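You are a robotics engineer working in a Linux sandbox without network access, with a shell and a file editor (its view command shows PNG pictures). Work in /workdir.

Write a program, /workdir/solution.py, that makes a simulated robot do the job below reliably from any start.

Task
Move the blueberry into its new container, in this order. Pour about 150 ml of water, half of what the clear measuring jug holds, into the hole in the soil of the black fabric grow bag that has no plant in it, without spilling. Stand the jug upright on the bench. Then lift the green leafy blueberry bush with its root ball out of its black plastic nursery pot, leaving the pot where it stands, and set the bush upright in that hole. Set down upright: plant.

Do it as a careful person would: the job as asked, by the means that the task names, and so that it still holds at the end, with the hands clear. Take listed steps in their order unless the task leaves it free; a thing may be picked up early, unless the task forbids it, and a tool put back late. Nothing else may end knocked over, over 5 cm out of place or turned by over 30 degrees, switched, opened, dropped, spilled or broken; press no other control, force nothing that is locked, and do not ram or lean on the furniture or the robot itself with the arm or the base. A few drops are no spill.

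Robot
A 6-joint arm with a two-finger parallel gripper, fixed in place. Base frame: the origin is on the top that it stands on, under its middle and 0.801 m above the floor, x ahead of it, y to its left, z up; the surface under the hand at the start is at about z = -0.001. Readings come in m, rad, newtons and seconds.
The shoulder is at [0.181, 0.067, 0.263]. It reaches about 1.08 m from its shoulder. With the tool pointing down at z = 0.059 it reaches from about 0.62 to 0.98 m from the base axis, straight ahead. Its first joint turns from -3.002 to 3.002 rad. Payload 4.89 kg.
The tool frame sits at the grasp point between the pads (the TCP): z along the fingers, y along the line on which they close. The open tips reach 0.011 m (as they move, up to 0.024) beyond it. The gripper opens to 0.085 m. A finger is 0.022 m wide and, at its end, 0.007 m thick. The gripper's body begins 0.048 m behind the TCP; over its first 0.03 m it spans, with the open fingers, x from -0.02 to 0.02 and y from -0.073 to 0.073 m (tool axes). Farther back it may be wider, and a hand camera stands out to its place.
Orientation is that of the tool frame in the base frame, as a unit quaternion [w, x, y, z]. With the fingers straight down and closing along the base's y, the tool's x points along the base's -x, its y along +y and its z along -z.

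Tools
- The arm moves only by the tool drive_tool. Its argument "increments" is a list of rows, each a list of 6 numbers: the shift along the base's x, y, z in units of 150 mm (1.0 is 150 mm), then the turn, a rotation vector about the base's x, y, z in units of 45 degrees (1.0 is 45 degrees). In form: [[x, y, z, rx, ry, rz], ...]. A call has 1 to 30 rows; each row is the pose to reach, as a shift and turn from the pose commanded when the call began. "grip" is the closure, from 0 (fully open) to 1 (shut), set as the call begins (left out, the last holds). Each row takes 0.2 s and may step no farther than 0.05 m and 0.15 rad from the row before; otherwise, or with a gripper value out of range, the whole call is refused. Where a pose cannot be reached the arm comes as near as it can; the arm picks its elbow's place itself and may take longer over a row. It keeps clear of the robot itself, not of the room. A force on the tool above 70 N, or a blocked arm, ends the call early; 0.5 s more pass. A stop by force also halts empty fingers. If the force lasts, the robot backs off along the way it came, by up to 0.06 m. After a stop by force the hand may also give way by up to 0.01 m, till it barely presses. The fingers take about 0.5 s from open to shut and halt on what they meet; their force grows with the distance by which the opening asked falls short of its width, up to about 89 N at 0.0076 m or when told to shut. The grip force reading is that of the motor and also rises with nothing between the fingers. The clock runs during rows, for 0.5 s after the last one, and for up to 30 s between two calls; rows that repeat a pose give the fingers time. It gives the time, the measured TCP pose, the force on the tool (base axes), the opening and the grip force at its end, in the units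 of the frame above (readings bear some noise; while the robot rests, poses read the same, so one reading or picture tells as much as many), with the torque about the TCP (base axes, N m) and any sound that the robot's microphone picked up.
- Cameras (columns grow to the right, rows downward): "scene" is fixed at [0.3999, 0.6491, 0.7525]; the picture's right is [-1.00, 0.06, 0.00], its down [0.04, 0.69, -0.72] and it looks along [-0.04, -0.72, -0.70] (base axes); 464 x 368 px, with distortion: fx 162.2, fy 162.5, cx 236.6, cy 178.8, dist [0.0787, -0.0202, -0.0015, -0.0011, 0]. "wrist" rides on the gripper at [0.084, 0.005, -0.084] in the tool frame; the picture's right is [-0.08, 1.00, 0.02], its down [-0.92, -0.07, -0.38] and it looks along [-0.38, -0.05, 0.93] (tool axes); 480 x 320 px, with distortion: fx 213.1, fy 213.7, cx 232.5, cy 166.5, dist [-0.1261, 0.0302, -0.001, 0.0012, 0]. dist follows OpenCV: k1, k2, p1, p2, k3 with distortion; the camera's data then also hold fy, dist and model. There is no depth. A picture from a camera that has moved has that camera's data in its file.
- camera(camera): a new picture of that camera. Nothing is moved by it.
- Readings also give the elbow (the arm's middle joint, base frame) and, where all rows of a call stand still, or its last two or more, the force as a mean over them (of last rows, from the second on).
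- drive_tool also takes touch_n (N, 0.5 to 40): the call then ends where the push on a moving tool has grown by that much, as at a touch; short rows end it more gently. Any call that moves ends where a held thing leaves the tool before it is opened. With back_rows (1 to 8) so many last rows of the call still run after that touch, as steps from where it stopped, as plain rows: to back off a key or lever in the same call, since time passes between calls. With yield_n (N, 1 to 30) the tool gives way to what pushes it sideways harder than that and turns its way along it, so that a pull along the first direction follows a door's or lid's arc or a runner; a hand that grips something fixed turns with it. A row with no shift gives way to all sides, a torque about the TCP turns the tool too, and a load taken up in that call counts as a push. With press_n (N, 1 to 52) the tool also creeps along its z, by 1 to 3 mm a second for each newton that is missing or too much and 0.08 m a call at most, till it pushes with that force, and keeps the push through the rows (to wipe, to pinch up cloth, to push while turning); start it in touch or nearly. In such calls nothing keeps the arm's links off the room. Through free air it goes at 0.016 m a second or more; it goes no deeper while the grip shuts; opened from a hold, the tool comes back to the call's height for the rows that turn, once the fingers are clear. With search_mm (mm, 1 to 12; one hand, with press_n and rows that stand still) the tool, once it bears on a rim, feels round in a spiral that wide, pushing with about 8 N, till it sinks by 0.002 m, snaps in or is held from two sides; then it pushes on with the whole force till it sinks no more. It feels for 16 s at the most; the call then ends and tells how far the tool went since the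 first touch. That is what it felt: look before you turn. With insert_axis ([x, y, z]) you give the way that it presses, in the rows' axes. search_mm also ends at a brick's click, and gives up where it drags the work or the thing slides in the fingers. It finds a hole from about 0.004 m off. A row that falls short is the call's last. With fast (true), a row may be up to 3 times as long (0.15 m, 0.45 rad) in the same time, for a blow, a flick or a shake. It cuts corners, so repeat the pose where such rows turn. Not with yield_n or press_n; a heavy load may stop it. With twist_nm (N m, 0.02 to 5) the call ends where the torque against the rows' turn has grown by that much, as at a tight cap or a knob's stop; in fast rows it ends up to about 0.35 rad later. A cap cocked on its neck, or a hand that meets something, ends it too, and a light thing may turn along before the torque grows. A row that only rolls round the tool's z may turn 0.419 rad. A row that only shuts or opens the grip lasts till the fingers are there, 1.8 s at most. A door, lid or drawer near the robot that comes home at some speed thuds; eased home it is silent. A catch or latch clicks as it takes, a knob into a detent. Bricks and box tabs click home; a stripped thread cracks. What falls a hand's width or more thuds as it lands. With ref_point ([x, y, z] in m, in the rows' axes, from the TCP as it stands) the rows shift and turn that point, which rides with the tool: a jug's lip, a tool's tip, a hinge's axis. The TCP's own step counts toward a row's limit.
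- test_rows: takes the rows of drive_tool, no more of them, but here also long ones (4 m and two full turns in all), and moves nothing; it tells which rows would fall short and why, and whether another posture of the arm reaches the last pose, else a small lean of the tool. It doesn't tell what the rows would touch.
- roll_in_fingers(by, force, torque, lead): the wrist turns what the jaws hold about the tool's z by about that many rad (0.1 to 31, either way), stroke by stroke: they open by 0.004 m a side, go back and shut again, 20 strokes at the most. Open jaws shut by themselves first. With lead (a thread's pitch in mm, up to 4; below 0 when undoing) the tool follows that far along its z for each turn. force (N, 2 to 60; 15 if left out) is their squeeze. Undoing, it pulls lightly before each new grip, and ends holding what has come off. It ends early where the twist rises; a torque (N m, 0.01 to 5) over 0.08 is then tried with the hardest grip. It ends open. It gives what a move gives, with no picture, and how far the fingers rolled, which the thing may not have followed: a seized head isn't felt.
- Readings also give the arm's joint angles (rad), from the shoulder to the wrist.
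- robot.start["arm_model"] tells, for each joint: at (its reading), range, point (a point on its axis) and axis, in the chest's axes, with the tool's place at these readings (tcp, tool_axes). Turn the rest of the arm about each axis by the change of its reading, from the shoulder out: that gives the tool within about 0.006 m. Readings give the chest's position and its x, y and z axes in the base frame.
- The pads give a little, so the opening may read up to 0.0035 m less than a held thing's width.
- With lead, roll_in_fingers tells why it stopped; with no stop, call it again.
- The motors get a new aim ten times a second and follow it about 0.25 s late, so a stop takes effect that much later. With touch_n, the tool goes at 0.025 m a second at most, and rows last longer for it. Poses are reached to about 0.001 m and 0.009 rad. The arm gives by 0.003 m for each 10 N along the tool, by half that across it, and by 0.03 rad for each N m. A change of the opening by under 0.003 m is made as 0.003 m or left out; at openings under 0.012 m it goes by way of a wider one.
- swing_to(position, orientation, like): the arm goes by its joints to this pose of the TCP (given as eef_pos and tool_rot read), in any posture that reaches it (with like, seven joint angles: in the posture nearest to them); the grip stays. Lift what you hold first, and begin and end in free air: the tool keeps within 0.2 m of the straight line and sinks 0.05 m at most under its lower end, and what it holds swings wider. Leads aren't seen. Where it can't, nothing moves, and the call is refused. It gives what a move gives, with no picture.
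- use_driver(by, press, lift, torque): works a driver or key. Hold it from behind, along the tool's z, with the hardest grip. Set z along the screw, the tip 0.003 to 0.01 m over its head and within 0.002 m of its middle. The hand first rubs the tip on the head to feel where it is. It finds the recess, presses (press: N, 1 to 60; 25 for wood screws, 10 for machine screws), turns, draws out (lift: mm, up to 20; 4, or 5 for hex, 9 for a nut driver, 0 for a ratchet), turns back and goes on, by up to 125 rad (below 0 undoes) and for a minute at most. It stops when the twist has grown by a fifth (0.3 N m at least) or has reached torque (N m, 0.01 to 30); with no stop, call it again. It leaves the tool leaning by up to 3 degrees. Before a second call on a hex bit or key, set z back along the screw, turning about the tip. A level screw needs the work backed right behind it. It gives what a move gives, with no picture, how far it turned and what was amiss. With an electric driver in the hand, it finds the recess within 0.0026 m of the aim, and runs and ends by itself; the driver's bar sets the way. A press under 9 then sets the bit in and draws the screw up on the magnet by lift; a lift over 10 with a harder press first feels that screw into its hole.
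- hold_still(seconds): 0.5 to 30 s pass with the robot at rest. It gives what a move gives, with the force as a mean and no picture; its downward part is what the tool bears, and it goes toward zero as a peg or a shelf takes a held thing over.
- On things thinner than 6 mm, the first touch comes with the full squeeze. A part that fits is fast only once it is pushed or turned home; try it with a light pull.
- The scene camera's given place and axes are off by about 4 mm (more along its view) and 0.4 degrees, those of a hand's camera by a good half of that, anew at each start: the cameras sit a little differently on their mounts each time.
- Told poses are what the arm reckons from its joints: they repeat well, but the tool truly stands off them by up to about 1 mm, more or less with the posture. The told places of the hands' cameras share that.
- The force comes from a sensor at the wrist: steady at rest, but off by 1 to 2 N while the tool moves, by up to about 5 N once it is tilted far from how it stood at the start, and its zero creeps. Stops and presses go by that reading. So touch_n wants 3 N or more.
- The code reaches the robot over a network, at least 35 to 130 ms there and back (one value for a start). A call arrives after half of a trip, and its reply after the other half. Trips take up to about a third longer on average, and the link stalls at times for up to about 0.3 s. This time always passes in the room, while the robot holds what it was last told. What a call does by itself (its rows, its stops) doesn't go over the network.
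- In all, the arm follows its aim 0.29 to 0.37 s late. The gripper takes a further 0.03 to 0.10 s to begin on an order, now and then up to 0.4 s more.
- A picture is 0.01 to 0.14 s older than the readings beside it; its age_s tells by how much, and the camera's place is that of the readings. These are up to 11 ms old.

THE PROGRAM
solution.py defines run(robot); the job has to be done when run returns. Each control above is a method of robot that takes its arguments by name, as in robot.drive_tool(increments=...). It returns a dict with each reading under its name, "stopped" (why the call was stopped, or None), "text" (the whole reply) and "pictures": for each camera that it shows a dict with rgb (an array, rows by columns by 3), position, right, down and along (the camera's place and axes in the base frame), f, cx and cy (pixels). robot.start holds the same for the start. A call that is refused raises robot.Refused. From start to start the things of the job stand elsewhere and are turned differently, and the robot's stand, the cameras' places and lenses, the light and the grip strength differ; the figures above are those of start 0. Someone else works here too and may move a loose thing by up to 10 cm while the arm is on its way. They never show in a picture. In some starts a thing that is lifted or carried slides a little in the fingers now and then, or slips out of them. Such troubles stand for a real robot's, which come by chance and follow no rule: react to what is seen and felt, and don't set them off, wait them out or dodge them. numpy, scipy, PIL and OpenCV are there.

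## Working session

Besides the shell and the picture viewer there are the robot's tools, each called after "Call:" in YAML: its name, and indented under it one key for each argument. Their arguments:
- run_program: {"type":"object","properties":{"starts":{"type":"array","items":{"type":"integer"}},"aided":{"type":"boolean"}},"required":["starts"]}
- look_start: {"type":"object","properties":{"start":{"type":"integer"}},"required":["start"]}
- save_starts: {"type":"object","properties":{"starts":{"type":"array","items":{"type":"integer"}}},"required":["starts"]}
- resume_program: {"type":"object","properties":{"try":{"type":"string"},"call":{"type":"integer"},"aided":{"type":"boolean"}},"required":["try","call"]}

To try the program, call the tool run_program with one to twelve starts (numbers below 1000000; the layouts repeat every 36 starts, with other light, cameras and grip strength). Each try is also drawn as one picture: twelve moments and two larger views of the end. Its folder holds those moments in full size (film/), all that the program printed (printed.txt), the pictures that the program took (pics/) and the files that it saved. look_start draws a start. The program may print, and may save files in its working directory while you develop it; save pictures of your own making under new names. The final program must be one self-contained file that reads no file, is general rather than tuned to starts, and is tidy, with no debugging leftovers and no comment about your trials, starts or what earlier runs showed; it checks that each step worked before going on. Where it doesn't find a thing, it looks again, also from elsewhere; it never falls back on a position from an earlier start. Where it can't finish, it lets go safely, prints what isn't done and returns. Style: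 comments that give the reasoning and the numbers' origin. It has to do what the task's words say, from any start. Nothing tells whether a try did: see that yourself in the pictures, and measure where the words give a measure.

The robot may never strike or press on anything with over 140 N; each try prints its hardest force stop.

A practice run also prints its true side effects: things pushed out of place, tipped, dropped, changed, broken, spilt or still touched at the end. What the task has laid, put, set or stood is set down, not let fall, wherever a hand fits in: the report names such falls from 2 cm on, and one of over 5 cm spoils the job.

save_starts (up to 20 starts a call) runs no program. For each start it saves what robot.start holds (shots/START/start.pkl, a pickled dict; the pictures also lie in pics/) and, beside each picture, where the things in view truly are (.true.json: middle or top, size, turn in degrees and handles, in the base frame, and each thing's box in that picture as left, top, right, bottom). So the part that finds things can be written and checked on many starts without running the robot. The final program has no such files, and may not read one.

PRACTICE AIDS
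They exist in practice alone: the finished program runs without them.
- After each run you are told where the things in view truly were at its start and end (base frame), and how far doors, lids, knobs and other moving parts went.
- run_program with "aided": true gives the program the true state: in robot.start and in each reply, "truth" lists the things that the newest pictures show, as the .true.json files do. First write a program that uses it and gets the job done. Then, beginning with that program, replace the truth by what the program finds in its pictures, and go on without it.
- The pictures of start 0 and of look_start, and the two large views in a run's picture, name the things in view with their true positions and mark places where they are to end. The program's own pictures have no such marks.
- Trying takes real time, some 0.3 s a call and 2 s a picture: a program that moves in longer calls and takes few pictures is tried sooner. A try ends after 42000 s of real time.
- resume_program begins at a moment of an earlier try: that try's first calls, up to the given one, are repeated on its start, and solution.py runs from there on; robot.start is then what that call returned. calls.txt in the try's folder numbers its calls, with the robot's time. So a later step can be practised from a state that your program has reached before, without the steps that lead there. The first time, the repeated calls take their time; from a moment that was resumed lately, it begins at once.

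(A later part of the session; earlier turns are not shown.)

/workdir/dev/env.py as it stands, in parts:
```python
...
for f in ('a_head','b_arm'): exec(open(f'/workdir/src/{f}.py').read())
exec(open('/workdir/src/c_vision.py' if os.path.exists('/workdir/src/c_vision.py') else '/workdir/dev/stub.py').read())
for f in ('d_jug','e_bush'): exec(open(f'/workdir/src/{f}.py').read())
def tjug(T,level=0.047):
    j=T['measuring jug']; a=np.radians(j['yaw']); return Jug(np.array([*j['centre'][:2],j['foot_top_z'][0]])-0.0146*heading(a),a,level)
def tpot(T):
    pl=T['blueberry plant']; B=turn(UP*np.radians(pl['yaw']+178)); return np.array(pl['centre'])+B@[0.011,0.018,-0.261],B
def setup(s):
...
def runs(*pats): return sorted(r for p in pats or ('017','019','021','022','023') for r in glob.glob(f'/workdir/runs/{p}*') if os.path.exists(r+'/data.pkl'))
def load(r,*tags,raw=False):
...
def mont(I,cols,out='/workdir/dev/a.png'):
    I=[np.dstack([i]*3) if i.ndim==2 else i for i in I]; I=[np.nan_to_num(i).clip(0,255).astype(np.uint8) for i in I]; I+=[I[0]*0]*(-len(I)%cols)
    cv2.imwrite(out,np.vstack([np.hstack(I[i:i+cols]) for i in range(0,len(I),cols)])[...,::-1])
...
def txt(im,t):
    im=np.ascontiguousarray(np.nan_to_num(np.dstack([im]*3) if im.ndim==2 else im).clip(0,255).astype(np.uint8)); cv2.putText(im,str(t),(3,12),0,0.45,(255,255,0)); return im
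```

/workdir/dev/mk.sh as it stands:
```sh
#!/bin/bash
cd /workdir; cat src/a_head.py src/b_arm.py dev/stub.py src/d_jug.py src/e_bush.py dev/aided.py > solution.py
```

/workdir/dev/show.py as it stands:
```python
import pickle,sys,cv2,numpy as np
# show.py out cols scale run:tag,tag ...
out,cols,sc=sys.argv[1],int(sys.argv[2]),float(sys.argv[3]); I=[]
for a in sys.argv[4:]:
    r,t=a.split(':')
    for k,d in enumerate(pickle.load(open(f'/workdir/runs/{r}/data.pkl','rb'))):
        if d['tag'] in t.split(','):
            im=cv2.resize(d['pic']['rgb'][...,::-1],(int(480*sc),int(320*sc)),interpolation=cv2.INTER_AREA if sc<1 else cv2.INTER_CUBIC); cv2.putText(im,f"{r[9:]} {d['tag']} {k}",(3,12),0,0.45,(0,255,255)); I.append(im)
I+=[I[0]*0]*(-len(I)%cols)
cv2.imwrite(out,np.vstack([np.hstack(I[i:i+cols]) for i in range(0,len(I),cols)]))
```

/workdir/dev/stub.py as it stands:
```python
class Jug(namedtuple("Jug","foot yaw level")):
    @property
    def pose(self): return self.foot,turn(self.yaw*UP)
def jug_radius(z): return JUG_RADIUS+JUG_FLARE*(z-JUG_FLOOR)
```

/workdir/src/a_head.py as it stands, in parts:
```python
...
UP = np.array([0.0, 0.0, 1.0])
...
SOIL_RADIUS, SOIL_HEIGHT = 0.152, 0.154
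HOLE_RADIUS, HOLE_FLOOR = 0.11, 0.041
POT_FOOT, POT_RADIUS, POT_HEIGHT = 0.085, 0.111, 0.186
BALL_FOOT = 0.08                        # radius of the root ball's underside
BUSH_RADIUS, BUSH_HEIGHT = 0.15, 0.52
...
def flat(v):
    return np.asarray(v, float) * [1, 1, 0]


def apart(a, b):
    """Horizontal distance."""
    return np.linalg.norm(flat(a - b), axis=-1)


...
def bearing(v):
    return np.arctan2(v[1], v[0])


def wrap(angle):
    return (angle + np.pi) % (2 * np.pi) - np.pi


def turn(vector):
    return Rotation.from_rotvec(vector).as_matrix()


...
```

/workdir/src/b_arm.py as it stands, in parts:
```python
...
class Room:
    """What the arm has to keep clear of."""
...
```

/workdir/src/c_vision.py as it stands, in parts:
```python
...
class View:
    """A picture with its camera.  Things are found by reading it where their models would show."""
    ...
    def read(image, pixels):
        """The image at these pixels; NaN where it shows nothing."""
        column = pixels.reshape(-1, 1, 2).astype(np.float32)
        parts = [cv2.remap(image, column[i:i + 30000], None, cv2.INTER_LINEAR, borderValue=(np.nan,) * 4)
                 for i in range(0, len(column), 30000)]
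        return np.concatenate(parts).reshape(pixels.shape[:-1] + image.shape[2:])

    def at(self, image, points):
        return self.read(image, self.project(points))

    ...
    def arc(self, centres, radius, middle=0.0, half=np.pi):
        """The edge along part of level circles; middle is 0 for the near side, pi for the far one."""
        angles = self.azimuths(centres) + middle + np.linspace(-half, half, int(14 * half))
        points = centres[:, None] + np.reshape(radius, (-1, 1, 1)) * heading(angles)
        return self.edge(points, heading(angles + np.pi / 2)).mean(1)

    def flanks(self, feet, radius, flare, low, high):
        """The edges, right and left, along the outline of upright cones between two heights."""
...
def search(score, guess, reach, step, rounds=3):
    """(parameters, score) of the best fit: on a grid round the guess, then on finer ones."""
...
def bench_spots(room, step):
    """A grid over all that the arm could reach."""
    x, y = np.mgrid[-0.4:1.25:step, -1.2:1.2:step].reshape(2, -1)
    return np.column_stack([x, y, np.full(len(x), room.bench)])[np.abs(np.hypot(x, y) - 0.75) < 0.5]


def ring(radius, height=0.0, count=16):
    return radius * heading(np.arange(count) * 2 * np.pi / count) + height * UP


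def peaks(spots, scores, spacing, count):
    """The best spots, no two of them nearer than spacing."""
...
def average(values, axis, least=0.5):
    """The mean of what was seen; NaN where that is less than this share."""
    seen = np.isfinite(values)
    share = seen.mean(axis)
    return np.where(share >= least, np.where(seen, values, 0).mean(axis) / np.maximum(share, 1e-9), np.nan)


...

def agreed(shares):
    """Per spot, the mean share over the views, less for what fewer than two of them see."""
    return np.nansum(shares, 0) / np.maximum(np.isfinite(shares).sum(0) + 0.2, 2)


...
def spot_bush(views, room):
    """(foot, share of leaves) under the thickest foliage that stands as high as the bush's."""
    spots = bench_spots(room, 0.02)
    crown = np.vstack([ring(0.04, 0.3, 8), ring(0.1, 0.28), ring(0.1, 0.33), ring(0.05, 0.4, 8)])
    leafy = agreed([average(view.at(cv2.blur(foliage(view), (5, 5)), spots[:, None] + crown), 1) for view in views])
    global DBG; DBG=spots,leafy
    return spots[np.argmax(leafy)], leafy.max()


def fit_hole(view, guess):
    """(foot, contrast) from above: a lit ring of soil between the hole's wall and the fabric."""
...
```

View /workdir/dev/a.png

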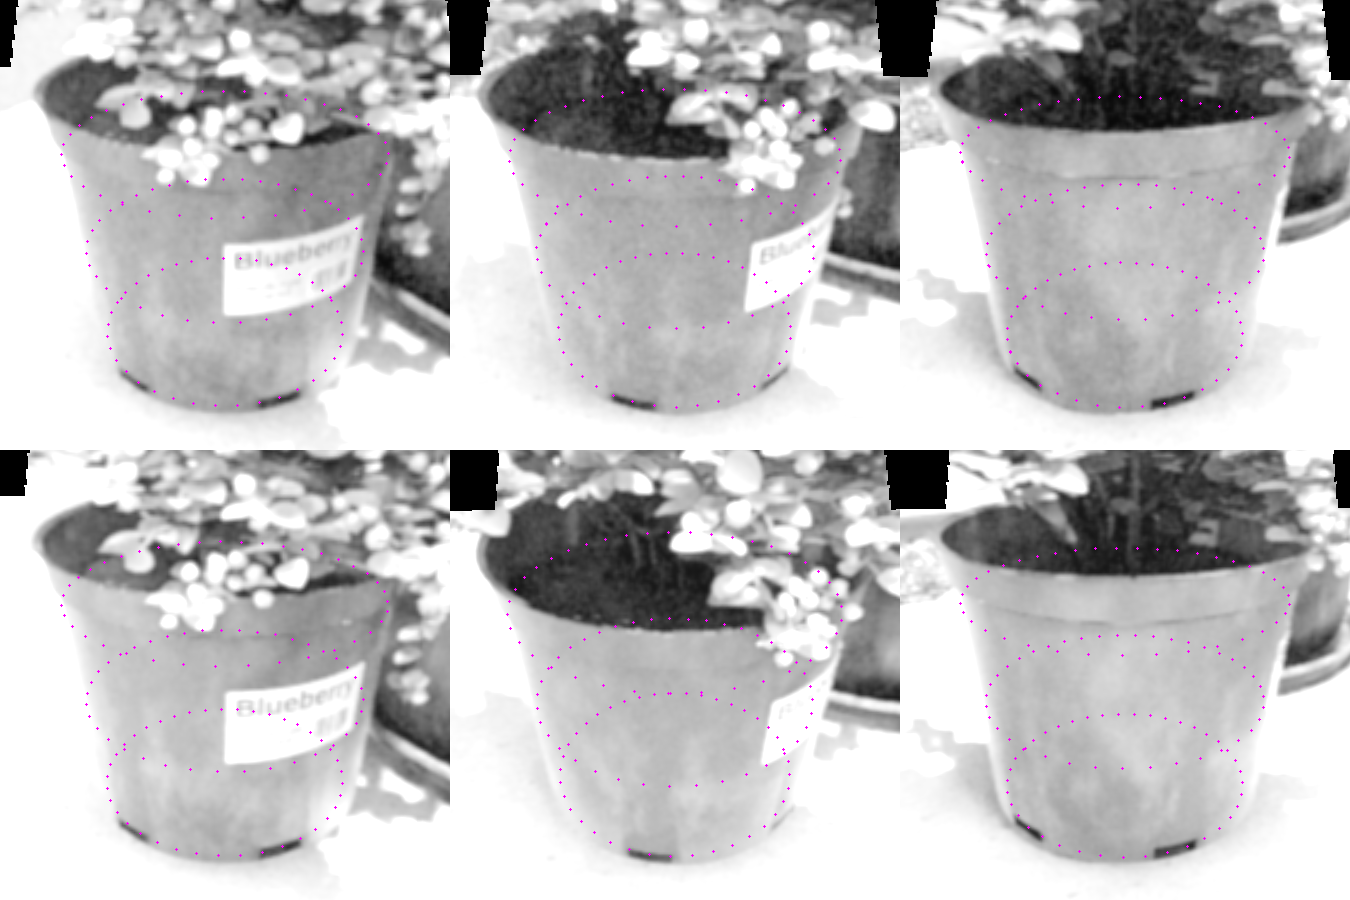

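```bash
cd /workdir && python3 - <<'E'
s=open('src/c_vision.py').read()
a=s.index('def agreed')
s=s[:a]+'''def fit_hole(views, guess, reach):
    """(foot, contrast) from above: a lit ring of soil between the hole's wall and the fabric."""
    def contrast(view, feet):
        a, b, c, d = (view.at(view.light, feet[:, None] + ring(radius, SOIL_HEIGHT, 40)) for radius in
                      (HOLE_RADIUS, HOLE_RADIUS + 0.013, SOIL_RADIUS - 0.007, SOIL_RADIUS + 0.007))
        return np.nan_to_num(np.clip(np.minimum(b - a, c - d), -0.5, 1) * (b < -1)).mean(1)

    return search(lambda feet: sum(contrast(view, feet) for view in views), guess, [reach, reach, 0], 0.005)


def spot_bag(views, room):
    """(foot, contrast) of the best ring of bare soil in the places that are dark all over."""
    spots = bench_spots(room, 0.02)
    mouth = np.vstack([ring(0.05, 0.21, 6), ring(0.1, 0.21, 12), ring(0.15, 0.21)])
    dark = [average(view.at(np.clip(-2 - 2 * view.colour.max(2), 0, 1), spots[:, None] + mouth), 1)
            for view in views]
    fits = [fit_hole(views, spot, 0.08) for spot in peaks(spots, np.nansum(np.subtract(dark, 0.5), 0), 0.1, 6)]
    global DBG; DBG=fits
    return max(fits, key=lambda fit: fit[1])


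def foliage(view):
    """1 for the yellowish green of leaves, 0 for grey, brown and the bluer green of paint."""
    red, green, blue = np.moveaxis(view.colour, 2, 0)
    return np.clip(5 * (green - blue - 0.15), 0, 1) * np.clip(4 - 14 * np.abs(green - red - 0.15), 0, 1)


def spot_bush(views, room):
    """(foot, litres) of the greatest space above pot height that looks leafy in every view."""
    spots = bench_spots(room, 0.02)
    column = np.arange(POT_HEIGHT + 0.05, BUSH_HEIGHT, 0.02)[:, None] * UP
    leafy = np.array([view.at(cv2.blur(foliage(view), (5, 5)), spots[:, None] + column) for view in views])
    litres = 0.008 * np.sum((np.sum(leafy > 0.3, 0) >= 2) & ~np.any(leafy <= 0.3, 0), 1)
    foot = spots[np.argmax(litres)]
    for _ in range(4):
        near = litres * (apart(spots, foot) < BUSH_RADIUS + 0.05)
        foot = np.average(spots, 0, near + 1e-12)
    global DBG; DBG=(litres-near).sum()
    return foot, near.sum()


def fit_pot(views, guess):
    """(foot, score) of the black cone, by its flanks and the near sides of its foot and mouth."""
    def outline(feet):
        # The glossy flanks mirror the bench along their last 3 mm.
        return np.mean([view.flanks(feet, POT_FOOT - 0.003, POT_FLARE, 0.015, 0.14).mean(0)
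                        + view.arc(feet, POT_FOOT, 0.0, 1.1)
                        + view.arc(feet + POT_HEIGHT * UP, POT_RADIUS - 0.003, 0.0, 1.1) for view in views], 0) / 3

    return search(outline, guess, [0.13, 0.13, 0], 0.003)
'''
s=s.replace("cv2.blur(foliage(view), (5, 5))","cv2.GaussianBlur(foliage(view), (7, 7), 0)")
open('src/c_vision.py','w').write(s)
s=open('src/a_head.py').read()
s=s.replace("POT_FOOT, POT_RADIUS, POT_HEIGHT = 0.085, 0.111, 0.186","POT_FOOT, POT_RADIUS, POT_HEIGHT, POT_FLARE = 0.088, 0.111, 0.186, 0.105")
open('src/a_head.py','w').write(s)
E
cat >> dev/env.py <<'E'
def tp(T): p=T['black nursery pot']; return np.array([*p['centre'][:2],p['foot_top_z'][0]])
E
cat > dev/t21.py <<'E'
exec(open('/workdir/dev/env.py').read())
for r in runs(*sys.argv[1:]):
    S=load(r,'start','survey'); T=S[-1].T; h=flat(T['open grow bag']['centre']); room=Room(); t=time.time()
    b,q=spot_bag(S[1:],room); o='bag %s %.2f/%.2f'%(((b-h)[:2]*1000).round(),q,max([s for p,s in DBG if apart(p,h)>0.05]))
    p,q=spot_bush(S[1:],room); P=tpot(T)[0]; o+=' bush %s %.1f/%.1f'%(((p-P)[:2]*1000).round(),q,DBG)
    p,q=spot_bush(S,room); P=tpot(T)[0]; o+=' %s %.1f/%.1f'%(((p-P)[:2]*1000).round(),q,DBG)
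    z=tjug(T).foot[2]*UP
    V=load(r,'pot')[:3]; c,q=fit_pot(V,p+z); o+=' pot %s %.2f'%(((c-tp(V[-1].T))[:2]*1000).round(),q)
    print(r[-7:],o,'%.1f'%(time.time()-t))
E
python3 dev/t21.py
```

```text
_start0 bag [-1.  0.] 0.79/-0.02 bush [-29.  16.] 7.8/0.6 [-1. 17.] 9.8/1.0 pot [-12.   7.] 0.14 0.7
start10 bag [-5.  2.] 0.53/-0.00 bush [-74. -75.] 1.3/0.1 [-31.   3.] 8.1/0.1 pot [3. 1.] 0.20 0.7
_start3 bag [-6.  8.] 0.34/-0.02 bush [-30.  29.] 4.2/0.0 [-6. 24.] 8.3/1.0 pot [ 4. -5.] 0.19 0.7
start37 bag [-0.  4.] 0.42/0.00 bush [-43.  90.] 1.2/0.0 [-17.  19.] 9.7/1.2 pot [-2. 11.] 0.25 0.6
start38 bag [-1.  4.] 0.38/0.08 bush [-86.  52.] 3.3/0.0 [-18.  13.] 8.4/0.9 pot [-1.  0.] 0.32 0.7
start40 bag [-7.  5.] 0.43/-0.01 bush [-42.  55.] 2.4/0.0 [-23.  26.] 10.3/0.6 pot [-2. -1.] 0.27 0.6
start41 bag [-12.   5.] 0.25/0.01 bush [-38.  30.] 3.3/0.1 [-7. 22.] 8.0/0.6 pot [-0.  1.] 0.24 0.7
start42 bag [-6.  4.] 0.50/-0.02 bush [-73.  27.] 4.4/0.2 [-20.  11.] 10.6/1.7 pot [-1.  2.] 0.25 0.6
start43 bag [-3.  7.] 0.30/-0.01 bush [-16.  23.] 5.1/0.2 [-36.  34.] 7.9/0.4 pot [-2. 16.] 0.23 0.6
start44 bag [-3.  3.] 0.21/-0.04 bush [-25.  30.] 4.8/0.1 [-24.  30.] 10.5/0.9 pot [-1. 11.] 0.22 0.7
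start45 bag [-8.  9.] 0.22/0.04 bush [-27.   3.] 4.7/0.3 [-58.  23.] 3.8/0.2 pot [-0.  1.] 0.25 0.7
start46 bag [-3.  1.] 0.35/0.02 bush [-74. -20.] 4.6/0.3 [-21.   3.] 8.0/0.1 pot [1. 0.] 0.26 0.7
start47 bag [-6.  4.] 0.28/0.02 bush [-14.  55.] 4.4/0.1 [-20.  28.] 9.4/1.2 pot [1. 1.] 0.20 0.7
start48 bag [-3. -0.] 0.50/-0.05 bush [-57. -38.] 2.8/0.1 [-32.   9.] 6.6/0.8 pot [-2.  9.] 0.27 0.7
start49 bag [-0.  1.] 0.68/-0.00 bush [-50.  18.] 5.5/0.5 [-21.  37.] 8.2/0.8 pot [-0. -1.] 0.25 0.7
start42 bag [-5.  4.] 0.50/-0.04 bush [-78.  28.] 4.2/0.2 [-22.  13.] 10.2/1.6 pot [-1.  2.] 0.24 0.7
start50 bag [-9.  7.] 0.16/-0.01 bush [-80.  65.] 0.9/0.0 [-19.  24.] 10.6/0.8 pot [-10.  12.] 0.21 0.7
start51 bag [-3.  5.] 0.42/0.07 bush [-122.   69.] 1.8/0.0 [-12.  27.] 8.6/0.6 pot [1. 4.] 0.19 0.6
start52 bag [-4.  4.] 0.24/0.05 bush [-9. 39.] 3.4/0.0 [ 2. 18.] 7.9/0.5 pot [-5. 10.] 0.24 0.6
start53 bag [-0.  1.] 0.21/0.01 bush [-25. -20.] 5.3/0.4 [-24.  18.] 10.0/0.4 pot [ 1. -1.] 0.27 0.7
start54 bag [-1.  4.] 0.35/0.00 bush [ 1. 85.] 0.9/0.0 [-23.  25.] 10.0/0.7 pot [ 3. 10.] 0.22 0.7
start55 bag [-5.  4.] 0.32/0.03 bush [-38.  68.] 2.2/0.0 [-15.  29.] 7.9/0.9 pot [1. 0.] 0.20 0.7
start56 bag [-10.   8.] 0.21/0.05 bush [-37.  29.] 2.5/0.0 [-20.  26.] 8.5/0.5 pot [ 1. -0.] 0.24 0.7
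start57 bag [-3.  2.] 0.26/0.00 bush [-12.  63.] 3.3/0.0 [-48.  47.] 5.7/0.2 pot [-4. 11.] 0.21 0.7
start58 bag [-3. -0.] 0.22/-0.03 bush [-64.  43.] 2.6/0.0 [-12.  21.] 8.8/0.5 pot [-4. 10.] 0.22 0.7
start59 bag [1. 3.] 0.42/0.03 bush [-25.  20.] 6.7/0.3 [-40.  61.] 11.3/1.1 pot [ 0. -1.] 0.25 0.7
start60 bag [-2.  4.] 0.36/-0.02 bush [-34.  28.] 4.2/0.1 [-32.  47.] 9.2/0.6 pot [1. 0.] 0.23 0.7
```

```bash
cd /workdir && cat > dev/t22.py <<'E'
exec(open('/workdir/dev/env.py').read())
D=[load(r,'pot')[:3] for r in runs('021')]
R=np.arange(-6,10,1)/1000; print(R*1000)
for k in range(3):
    for n,f in dict(right=lambda v,c,d:v.flanks(c,0.085+d,0.105,0.015,0.14)[0],left=lambda v,c,d:v.flanks(c,0.085+d,0.105,0.015,0.14)[1],foot=lambda v,c,d:v.arc(c,0.088+d,0,1.1),rim=lambda v,c,d:v.arc(c+0.186*UP,0.108+d,0,1.1)).items():
        A=np.array([[f(V[k],tp(V[k].T)[None],d)[0] for d in R] for V in D]); print(k,n,(A.mean(0)*100).round().astype(int),(R[A.argmax(1)]*1000).astype(int))
E
python3 dev/t22.py
```

```text
[-6. -5. -4. -3. -2. -1.  0.  1.  2.  3.  4.  5.  6.  7.  8.  9.]
0 right [ -7  -6  -4  -1   6   8   5   0  -8 -17 -22 -22 -19 -16 -10  -2] [-1 -1 -2  0 -4 -2  0 -4  0  1 -2 -3]
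0 left [29 31 34 39 47 52 52 42 25  7 -4 -9 -9 -7 -4  0] [ 0  1  1 -3  0  1  0  1 -2 -1 -1  1]
0 foot [-4 -1  4 14 24 30 30 26 20 14  9  6  7 11 17 23] [ 2  2  2 -1 -2 -1  0 -1  0 -1 -1  0]
0 rim [ 1 -1 -2 -3 -2 -1  1  2  3  5  9 13 16 17 18 18] [7 8 9 9 5 6 9 8 9 6 8 7]
1 right [  4   5   7   9  10  11  11   8   3  -4 -12 -17 -17 -12  -6  -2] [ 2  0 -3 -1 -1 -1 -3 -5 -1 -6  0 -1]
1 left [ 23  23  25  31  41  48  51  43  24   4  -9 -15 -15 -11  -6  -2] [ 0  0  1 -1  0  1  1  1 -2 -1 -2  1]
1 foot [ 2  3  5  9 15 21 24 23 21 17 14 12 12 15 20 24] [ 3  4  5  9 -1  0  2  0  9  9  1  0]
1 rim [ 0 -1  0  1  1  1  2  3  6 10 13 16 18 20 22 23] [5 9 9 9 6 8 9 9 9 9 7 8]
2 right [20 23 27 30 27 23 18 12  5  0 -2 -1  0  0  0  0] [-1 -1 -4 -2 -4 -3 -4 -3  0  0 -3 -3]
2 left [ 31  30  28  29  34  44  52  52  40  23   7  -6 -13 -12  -6  -2] [ 1  0  1 -1  0  2  1  1 -1 -1  0  2]
2 foot [-1  0  4 11 18 23 26 26 22 18 16 17 18 20 22 23] [ 1  1  6 -2  0  1  1  0 -2 -2  9  8]
2 rim [ 0  0  0  1  1  1  2  3  4  6  8 11 15 19 23 27] [3 7 7 9 6 9 9 9 9 9 9 9]
```

```bash
cd /workdir && cat > dev/t22.py <<'E'
exec(open('/workdir/dev/env.py').read())
D=[load(r,'pot')[:3] for r in runs()]
R=np.arange(-12,5,1)/1000; print(R*1000)
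for k in range(3):
    A=np.array([[V[k].arc(tp(V[k].T)[None]+(0.186+d)*UP,0.111,0,1.1)[0] for d in R] for V in D]); print(k,(A.mean(0)*100).round().astype(int))
for w in (0,0.5,1):
  E=[]
  for V in D:
    f=lambda F:np.mean([v.flanks(F,0.085,0.105,0.015,0.14).sum(0)+v.arc(F,0.088,0,1.1)+w*v.arc(F+0.183*UP,0.111,0,1.1) for v in V],0)/(3+w)
    c=tp(V[-1].T); p,s=search(f,c+[0.011,0.02,0.001],[0.13,0.13,0],0.003); G=c+np.c_[np.mgrid[-.13:.13:.003,-.13:.13:.003].reshape(2,-1).T,np.zeros(87*87)]
    E.append([*(p-c)[:2]*1000,s,f(G[apart(G,c)>0.03]).max()])
  E=np.array(E); print(w,E.mean(0),E.std(0),np.abs(E).max(0),E[:,2].min(),(E[:,2]/E[:,3]).min())
E
python3 dev/t22.py; python3 dev/show.py dev/a.png 4 0.95 021_start53:cane 021_start56:cane; cat dev/t3.py
```

```text
[-12. -11. -10.  -9.  -8.  -7.  -6.  -5.  -4.  -3.  -2.  -1.   0.   1.   2.   3.   4.]
0 [ 1  0 -1  0  2  5  9 15 21 23 19 12  6  4  2  1  0]
1 [ 3  2  1  2  3  5 10 17 25 30 26 16  8  5  3  2  1]
2 [ 5  6  5  4  4  4  7 15 27 34 28 17  8  3  1 -1 -2]
0 [0.278 0.361 0.341 0.149] [1.3   1.63  0.053 0.013] [3.5   4.75  0.45  0.174] 0.2269944971375992 1.4747472191754754
0.5 [0.194 0.569 0.334 0.134] [1.279 1.744 0.057 0.012] [3.5   4.75  0.449 0.159] 0.21430628359776224 1.5540897739684707
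1 [0.153 0.722 0.33  0.123] [1.311 1.883 0.061 0.012] [3.5   5.125 0.45  0.151] 0.2050939615226266 1.6292653808150042
exec(open('dev/base.py').read()); exec(open('dev/kin.py').read()); exec(open('dev/pio.py').read())
F=sorted(glob.glob('runs/007_start29/pics/*wrist.png'))[11:34]
pics=[loadpic(f) for f in F]
pot=np.array([0.675,-0.439,0]); B=rotv([0,0,np.radians(-7)])
M=[]
for p in pics:
    im=p['rgb'].astype(np.float32); b=np.log(im[...,2]+8)
    bg=cv2.morphologyEx(cv2.GaussianBlur(b,(0,0),0.8),cv2.MORPH_CLOSE,np.ones((25,25)))
    g=np.log(im[...,1]+8)-b
    M.append(np.clip(np.maximum((np.minimum(bg,np.log(80))-b)/0.6,(g+0.08)/0.4),0,1))
xs=np.arange(-0.14,0.14,0.00075); X,Y=np.meshgrid(xs,xs[::-1]); out=[]
for z in np.arange(0.29,0.515,0.015):
    P=np.stack([X,Y,np.full_like(X,z)],-1)@B.T+pot
    S=np.array([samp(m,proj(p,P)) for p,m in zip(pics,M)])
    v=np.exp(np.nanmean(np.log(S*0.9+0.1),0))**2
    im=cv2.cvtColor((v*255).astype(np.uint8),cv2.COLOR_GRAY2BGR)
    for k in (-0.1,-0.05,0,0.05,0.1):
      for j in (-0.1,-0.05,0,0.05,0.1): cv2.circle(im,(int((k+0.14)/0.00075),int((j+0.14)/0.00075)),1 if k or j else 3,(0,0,255),-1)
    cv2.putText(im,'%.3f'%z,(5,15),0,0.5,(0,255,255)); out.append(im)
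out=out[:15]
cv2.imwrite('dev/a.png',np.vstack([np.hstack(out[i:i+5]) for i in range(0,15,5)]))
```

View /workdir/dev/a.png

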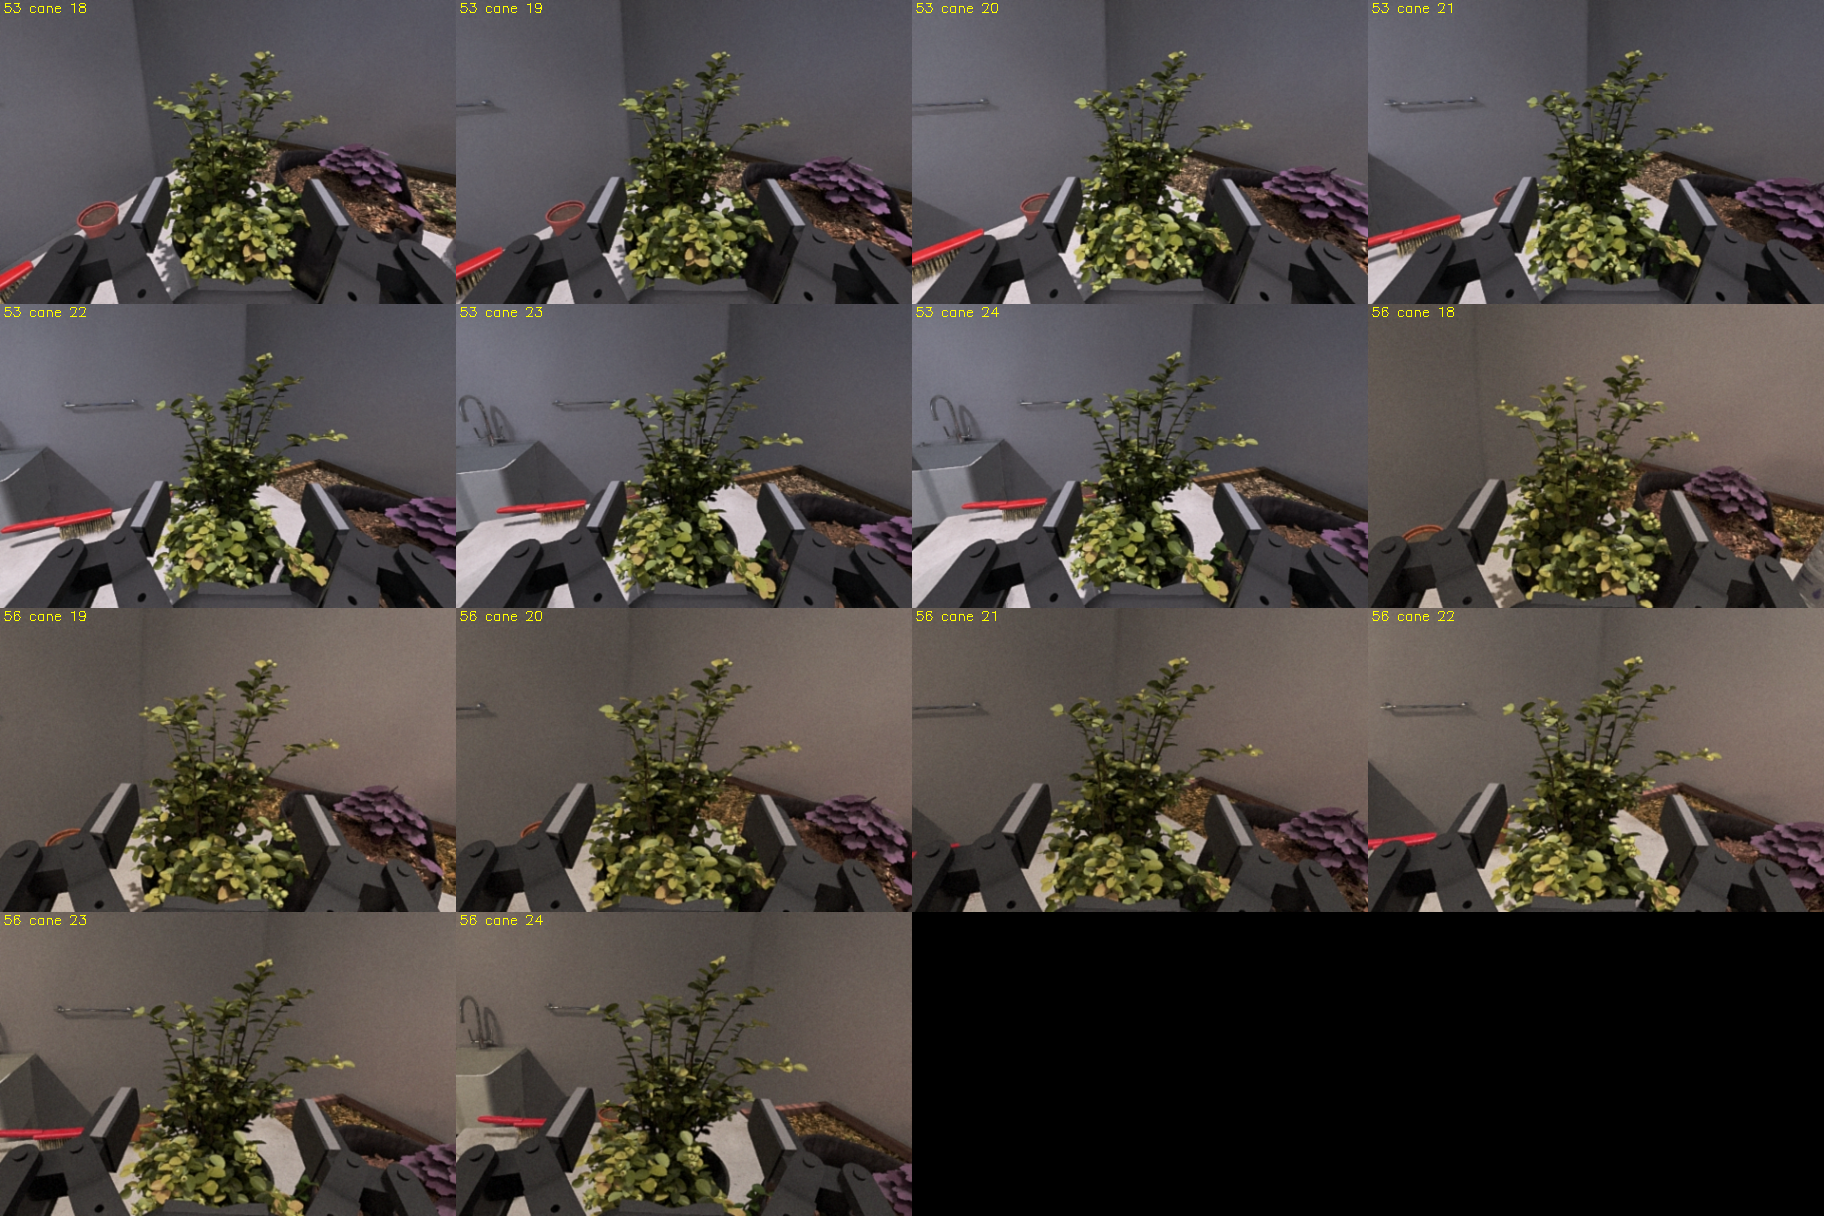

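```bash
cd /workdir && python3 - <<'E'
s=open('src/c_vision.py').read()
a=s.index('    def outline(feet):')
s=s[:a]+'''    def outline(feet):
        # The glossy flanks mirror the bench along their last 3 mm, and the rim is rolled.
        return np.mean([view.flanks(feet, POT_FOOT - 0.003, POT_FLARE, 0.015, 0.14).sum(0)
                        + view.arc(feet + (POT_HEIGHT - 0.003) * UP, POT_RADIUS, 0.0, 1.1)
                        + view.arc(feet, POT_FOOT, 0.0, 1.1) for view in views], 0) / 4

    return search(outline, guess, [0.13, 0.13, 0], 0.003)
'''
open('src/c_vision.py','w').write(s)
E
cat > dev/t23.py <<'E'
exec(open('/workdir/dev/env.py').read())
def ridge(v,mode):
    g=v.colour[...,1] if mode==0 else v.colour@np.float32([-0.7,1,0.2]) 
    d=max(2,round(v.focal[0]*0.003/0.27))
    l,r=np.roll(g,d,1)-g,np.roll(g,-d,1)-g
    x=(np.minimum(l,r)*2+np.maximum(l,r))/3
    return np.nan_to_num(np.tanh(x/(0.15 if mode==0 else 0.08)))
def cmap(V,c,mode,half=0.02):
    a=np.arange(-0.1,0.1,0.001); X,Y=np.meshgrid(a,a); zs=np.linspace(-half,half,15); R=[ridge(v,mode) for v in V]
    vol=[np.nanmean([v.at(r,c+np.dstack([X*(1+z/0.3),Y*(1+z/0.3),X*0+z])) for v,r in zip(V,R)],0) for z in zs]
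    S=[np.mean([cv2.warpAffine(s,np.float32([[1,0,-sx*z*1000],[0,1,-sy*z*1000]]),s.shape) for s,z in zip(vol,zs)],0) for sx,sy in product(np.arange(-0.21,0.22,0.07),repeat=2)]
    return a,np.max(S,0)
if __name__=='__main__':
  I=[]
  for r in runs('021'):
    V=load(r,'cane')[:7]; c,B=tpot(V[0].T); g=c+B@[-0.047,0.013,0.403]; c=c+0.403*UP
    for mode in (0,1):
        a,S=cmap(V,c,mode); im=txt(cv2.resize(S*330,None,fx=1.4,fy=1.4),r[-2:]); cv2.circle(im,tuple(((g-c)[:2]*1400+140).astype(int)),10,(255,0,0)); I.append(im)
  mont(I,6)
E
time python3 dev/t23.py
```

```text
real	0m9.022s
user	0m8.931s
sys	0m0.184s
```

View /workdir/dev/a.png

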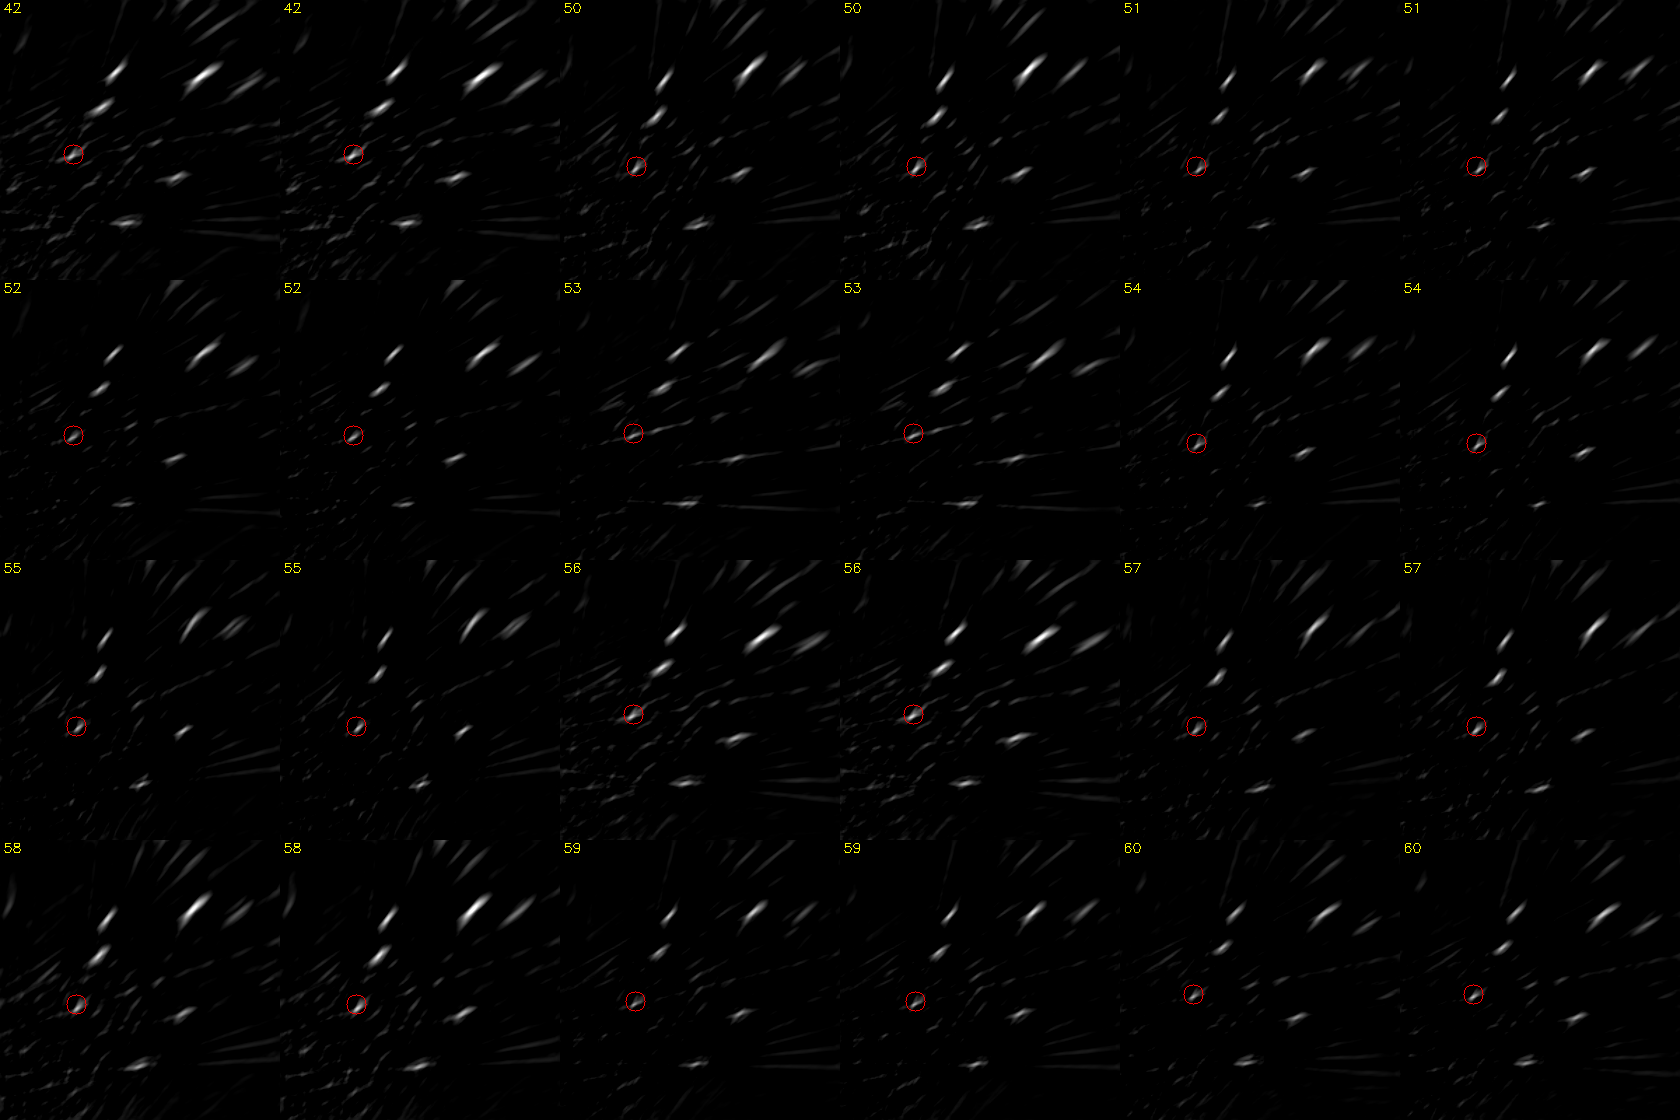

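```bash
cd /workdir && cat > dev/t24.py <<'E'
exec(open('/workdir/dev/env.py').read())
def ridge(v,w,d,sc,k):
    g=v.colour@np.float32(w); l,r=np.roll(g,d,1)-g,np.roll(g,-d,1)-g
    return np.nan_to_num(np.tanh((np.minimum(l,r)*k+np.maximum(l,r)*(1-k))/sc))
def cmap(V,c,half,*par):
    a=np.arange(-0.09,0.09,0.001); X,Y=np.meshgrid(a,a); zs=np.linspace(-half,half,17); R=[ridge(v,*par) for v in V]
    vol=[np.nanmean([v.at(r,c+np.dstack([X*(1+z/0.3),Y*(1+z/0.3),X*0+z])) for v,r in zip(V,R)],0) for z in zs]
    S=[np.mean([cv2.warpAffine(s,np.float32([[1,0,-sx*z*1000],[0,1,-sy*z*1000]]),s.shape) for s,z in zip(vol,zs)],0) for sx,sy in product(np.arange(-0.21,0.22,0.07),repeat=2)]
    return c+np.dstack([X,Y,0*X]),np.max(S,0)
D=[load(r,'cane')[:7] for r in runs('017','021')]
for par in [(0.02,[0,1,0],2,0.15,0.67),(0.02,[-0.7,1,0.2],2,0.08,0.67),(0.02,[-0.7,1,0.2],3,0.08,0.67),(0.02,[-1,1,0],2,0.04,0.67),(0.02,[-0.8,1,0],2,0.04,0.67),(0.02,[-0.8,1,0],2,0.04,0.5),(0.03,[-0.8,1,0],2,0.04,0.67),(0.04,[-0.8,1,0],2,0.04,0.67)]:
    o=[]
    for V in D:
        c,B=tpot(V[0].T); g=c+B@[-0.047,0.013,0.403]; P,S=cmap(V,c+0.403*UP,*par)
        d=c-P; sec=(np.abs(wrap(np.arctan2(d[...,1],d[...,0])-bearing(c-[0.06,0,0])))<0.75)&(np.abs(apart(P,c)-0.053)<0.027); near=apart(P,g)<0.01
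        o.append([S[near].max(),S[sec&~near].max(),*(B.T@(P[near][S[near].argmax()]-g))[:2]*1000])
    o=np.array(o); print(par,'diff',np.sort(o[:,0]-o[:,1])[:4].round(2),o.mean(0).round(2),o.std(0).round(2))
E
time python3 dev/t24.py
```

```text
(0.02, [0, 1, 0], 2, 0.15, 0.67) diff [0.18 0.25 0.3  0.32] [ 0.52  0.17 -0.86  1.63] [0.04 0.05 1.09 0.68]
(0.02, [-0.7, 1, 0.2], 2, 0.08, 0.67) diff [0.21 0.3  0.32 0.36] [ 0.57  0.18 -0.65  1.51] [0.04 0.05 0.91 0.57]
(0.02, [-0.7, 1, 0.2], 3, 0.08, 0.67) diff [0.2  0.31 0.34 0.38] [ 0.67  0.25 -0.59  1.44] [0.05 0.04 0.89 0.62]
(0.02, [-1, 1, 0], 2, 0.04, 0.67) diff [-0.01  0.    0.01  0.04] [ 0.3   0.14 -0.26  1.37] [0.12 0.03 0.72 0.95]
(0.02, [-0.8, 1, 0], 2, 0.04, 0.67) diff [0.23 0.24 0.28 0.32] [ 0.55  0.18 -0.79  1.57] [0.06 0.03 1.02 0.58]
(0.02, [-0.8, 1, 0], 2, 0.04, 0.5) diff [0.24 0.27 0.33 0.35] [ 0.67  0.3  -0.79  1.57] [0.04 0.04 1.02 0.58]
(0.03, [-0.8, 1, 0], 2, 0.04, 0.67) diff [0.29 0.29 0.3  0.34] [ 0.49  0.12 -0.79  1.5 ] [0.06 0.02 1.02 0.69]
(0.04, [-0.8, 1, 0], 2, 0.04, 0.67) diff [0.23 0.23 0.23 0.29] [ 0.44  0.12 -1.28  1.47] [0.06 0.02 0.87 0.75]
real	0m36.591s
user	0m36.485s
sys	0m0.292s
```

```bash
cd /workdir && cat > dev/t25.py <<'E'
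exec(open('/workdir/dev/env.py').read())
o=[]
for s in range(36):
    hand,T=setup(s); v=View(hand.robot.start['pictures']['scene']); c=tpot(T)[0]; c[2]=hand.room.bench
    p,q=fit_pot([v],c); o.append('%d:%s %.2f'%(s,((p-c)[:2]*1000).round().astype(int),q))
print(' | '.join(o))
for r in runs('021'):
    C=[c for c in pickle.load(open(r+'/calls.pkl','rb')) if c['tag']=='bush' and c['n']=='hold_still']; o=[]
    for c in C:
        R=c['r']; w,x,y,z=R['tool_rot']; A=Rotation.from_quat([x,y,z,w]).as_matrix(); F=np.array(R['mean force']); M=np.array(R['moment'])
        if R['finger_gap']>0.015: F0,M0=A.T@F,A.T@M; continue
        W=-(F-A@F0)[2]
        if W>12 and R['eef_pos'][2]>0.55:
            off=np.cross(M-A@M0,UP)/W; pl=c['truth']['blueberry plant']; h=np.array(c['truth']['open grow bag']['centre']); Y=turn(-bearing(A[:,2])*UP)
            o.append('%s'%((Y@off)[:2]*1000).round().astype(int))
            e=((Y@(R['eef_pos']+off-h))[:2]*1000).round()
    print(r[-7:],*o,'com-hole',e)
E
python3 dev/t25.py; python3 dev/show.py dev/a.png 6 0.62 021_start5{0,1,3,5,8}:bush,end 017_start10:bush,end
```

```text
0:[  7 -12] 0.31 | 1:[-3 -9] 0.36 | 2:[ -7 -11] 0.29 | 3:[  9 -17] 0.32 | 4:[-1  3] 0.32 | 5:[ 14 -19] 0.33 | 6:[-6 14] 0.36 | 7:[ 19 -10] 0.32 | 8:[-2  2] 0.30 | 9:[-8 -5] 0.26 | 10:[ 11 -13] 0.36 | 11:[-24  16] 0.29 | 12:[ 2 -3] 0.31 | 13:[2 0] 0.35 | 14:[-3  6] 0.29 | 15:[ -1 -24] 0.28 | 16:[  7 -15] 0.30 | 17:[13 -8] 0.28 | 18:[ 13 -11] 0.32 | 19:[-4 -2] 0.28 | 20:[12 -4] 0.29 | 21:[  9 -10] 0.29 | 22:[-3 -2] 0.33 | 23:[-1 -4] 0.34 | 24:[  0 -12] 0.32 | 25:[ 2 -6] 0.34 | 26:[-3 -1] 0.27 | 27:[7 3] 0.32 | 28:[  4 -23] 0.34 | 29:[10 -8] 0.32 | 30:[ 13 -10] 0.35 | 31:[  4 -14] 0.31 | 32:[  7 -19] 0.29 | 33:[  5 -15] 0.26 | 34:[ -6 -30] 0.32 | 35:[10 -2] 0.33
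start42 [14  1] [1 1] [-5  0] com-hole [12. -1.]
start50 [-62  -5] [-58  -3] [ 6 -1] com-hole [23. -1.]
start51 [31  0] [-40   0] [34 -5] com-hole [52. -5.]
start52 [10  0] [ 1 -2] [12 -3] com-hole [29. -3.]
start53 [4 1] [0 4] [-4  4] com-hole [15.  4.]
start54 [-34  -4] [-30   9] [17  5] com-hole [35.  5.]
start55 [ 4 -5] [-19   3] [14 -4] com-hole [34. -4.]
start56 [15 -1] [-36  -2] [ 7 -2] com-hole [24. -2.]
start57 [-2  0] [-7  1] [-8  1] com-hole [11.  0.]
start58 [-10  -3] [-8 -6] [-5 -6] com-hole [14. -7.]
start59 [ 7 -1] [-31  -2] [-11   0] com-hole [7. 0.]
start60 [-21   0] [-22   4] [-32   3] com-hole [-13.   3.]
```

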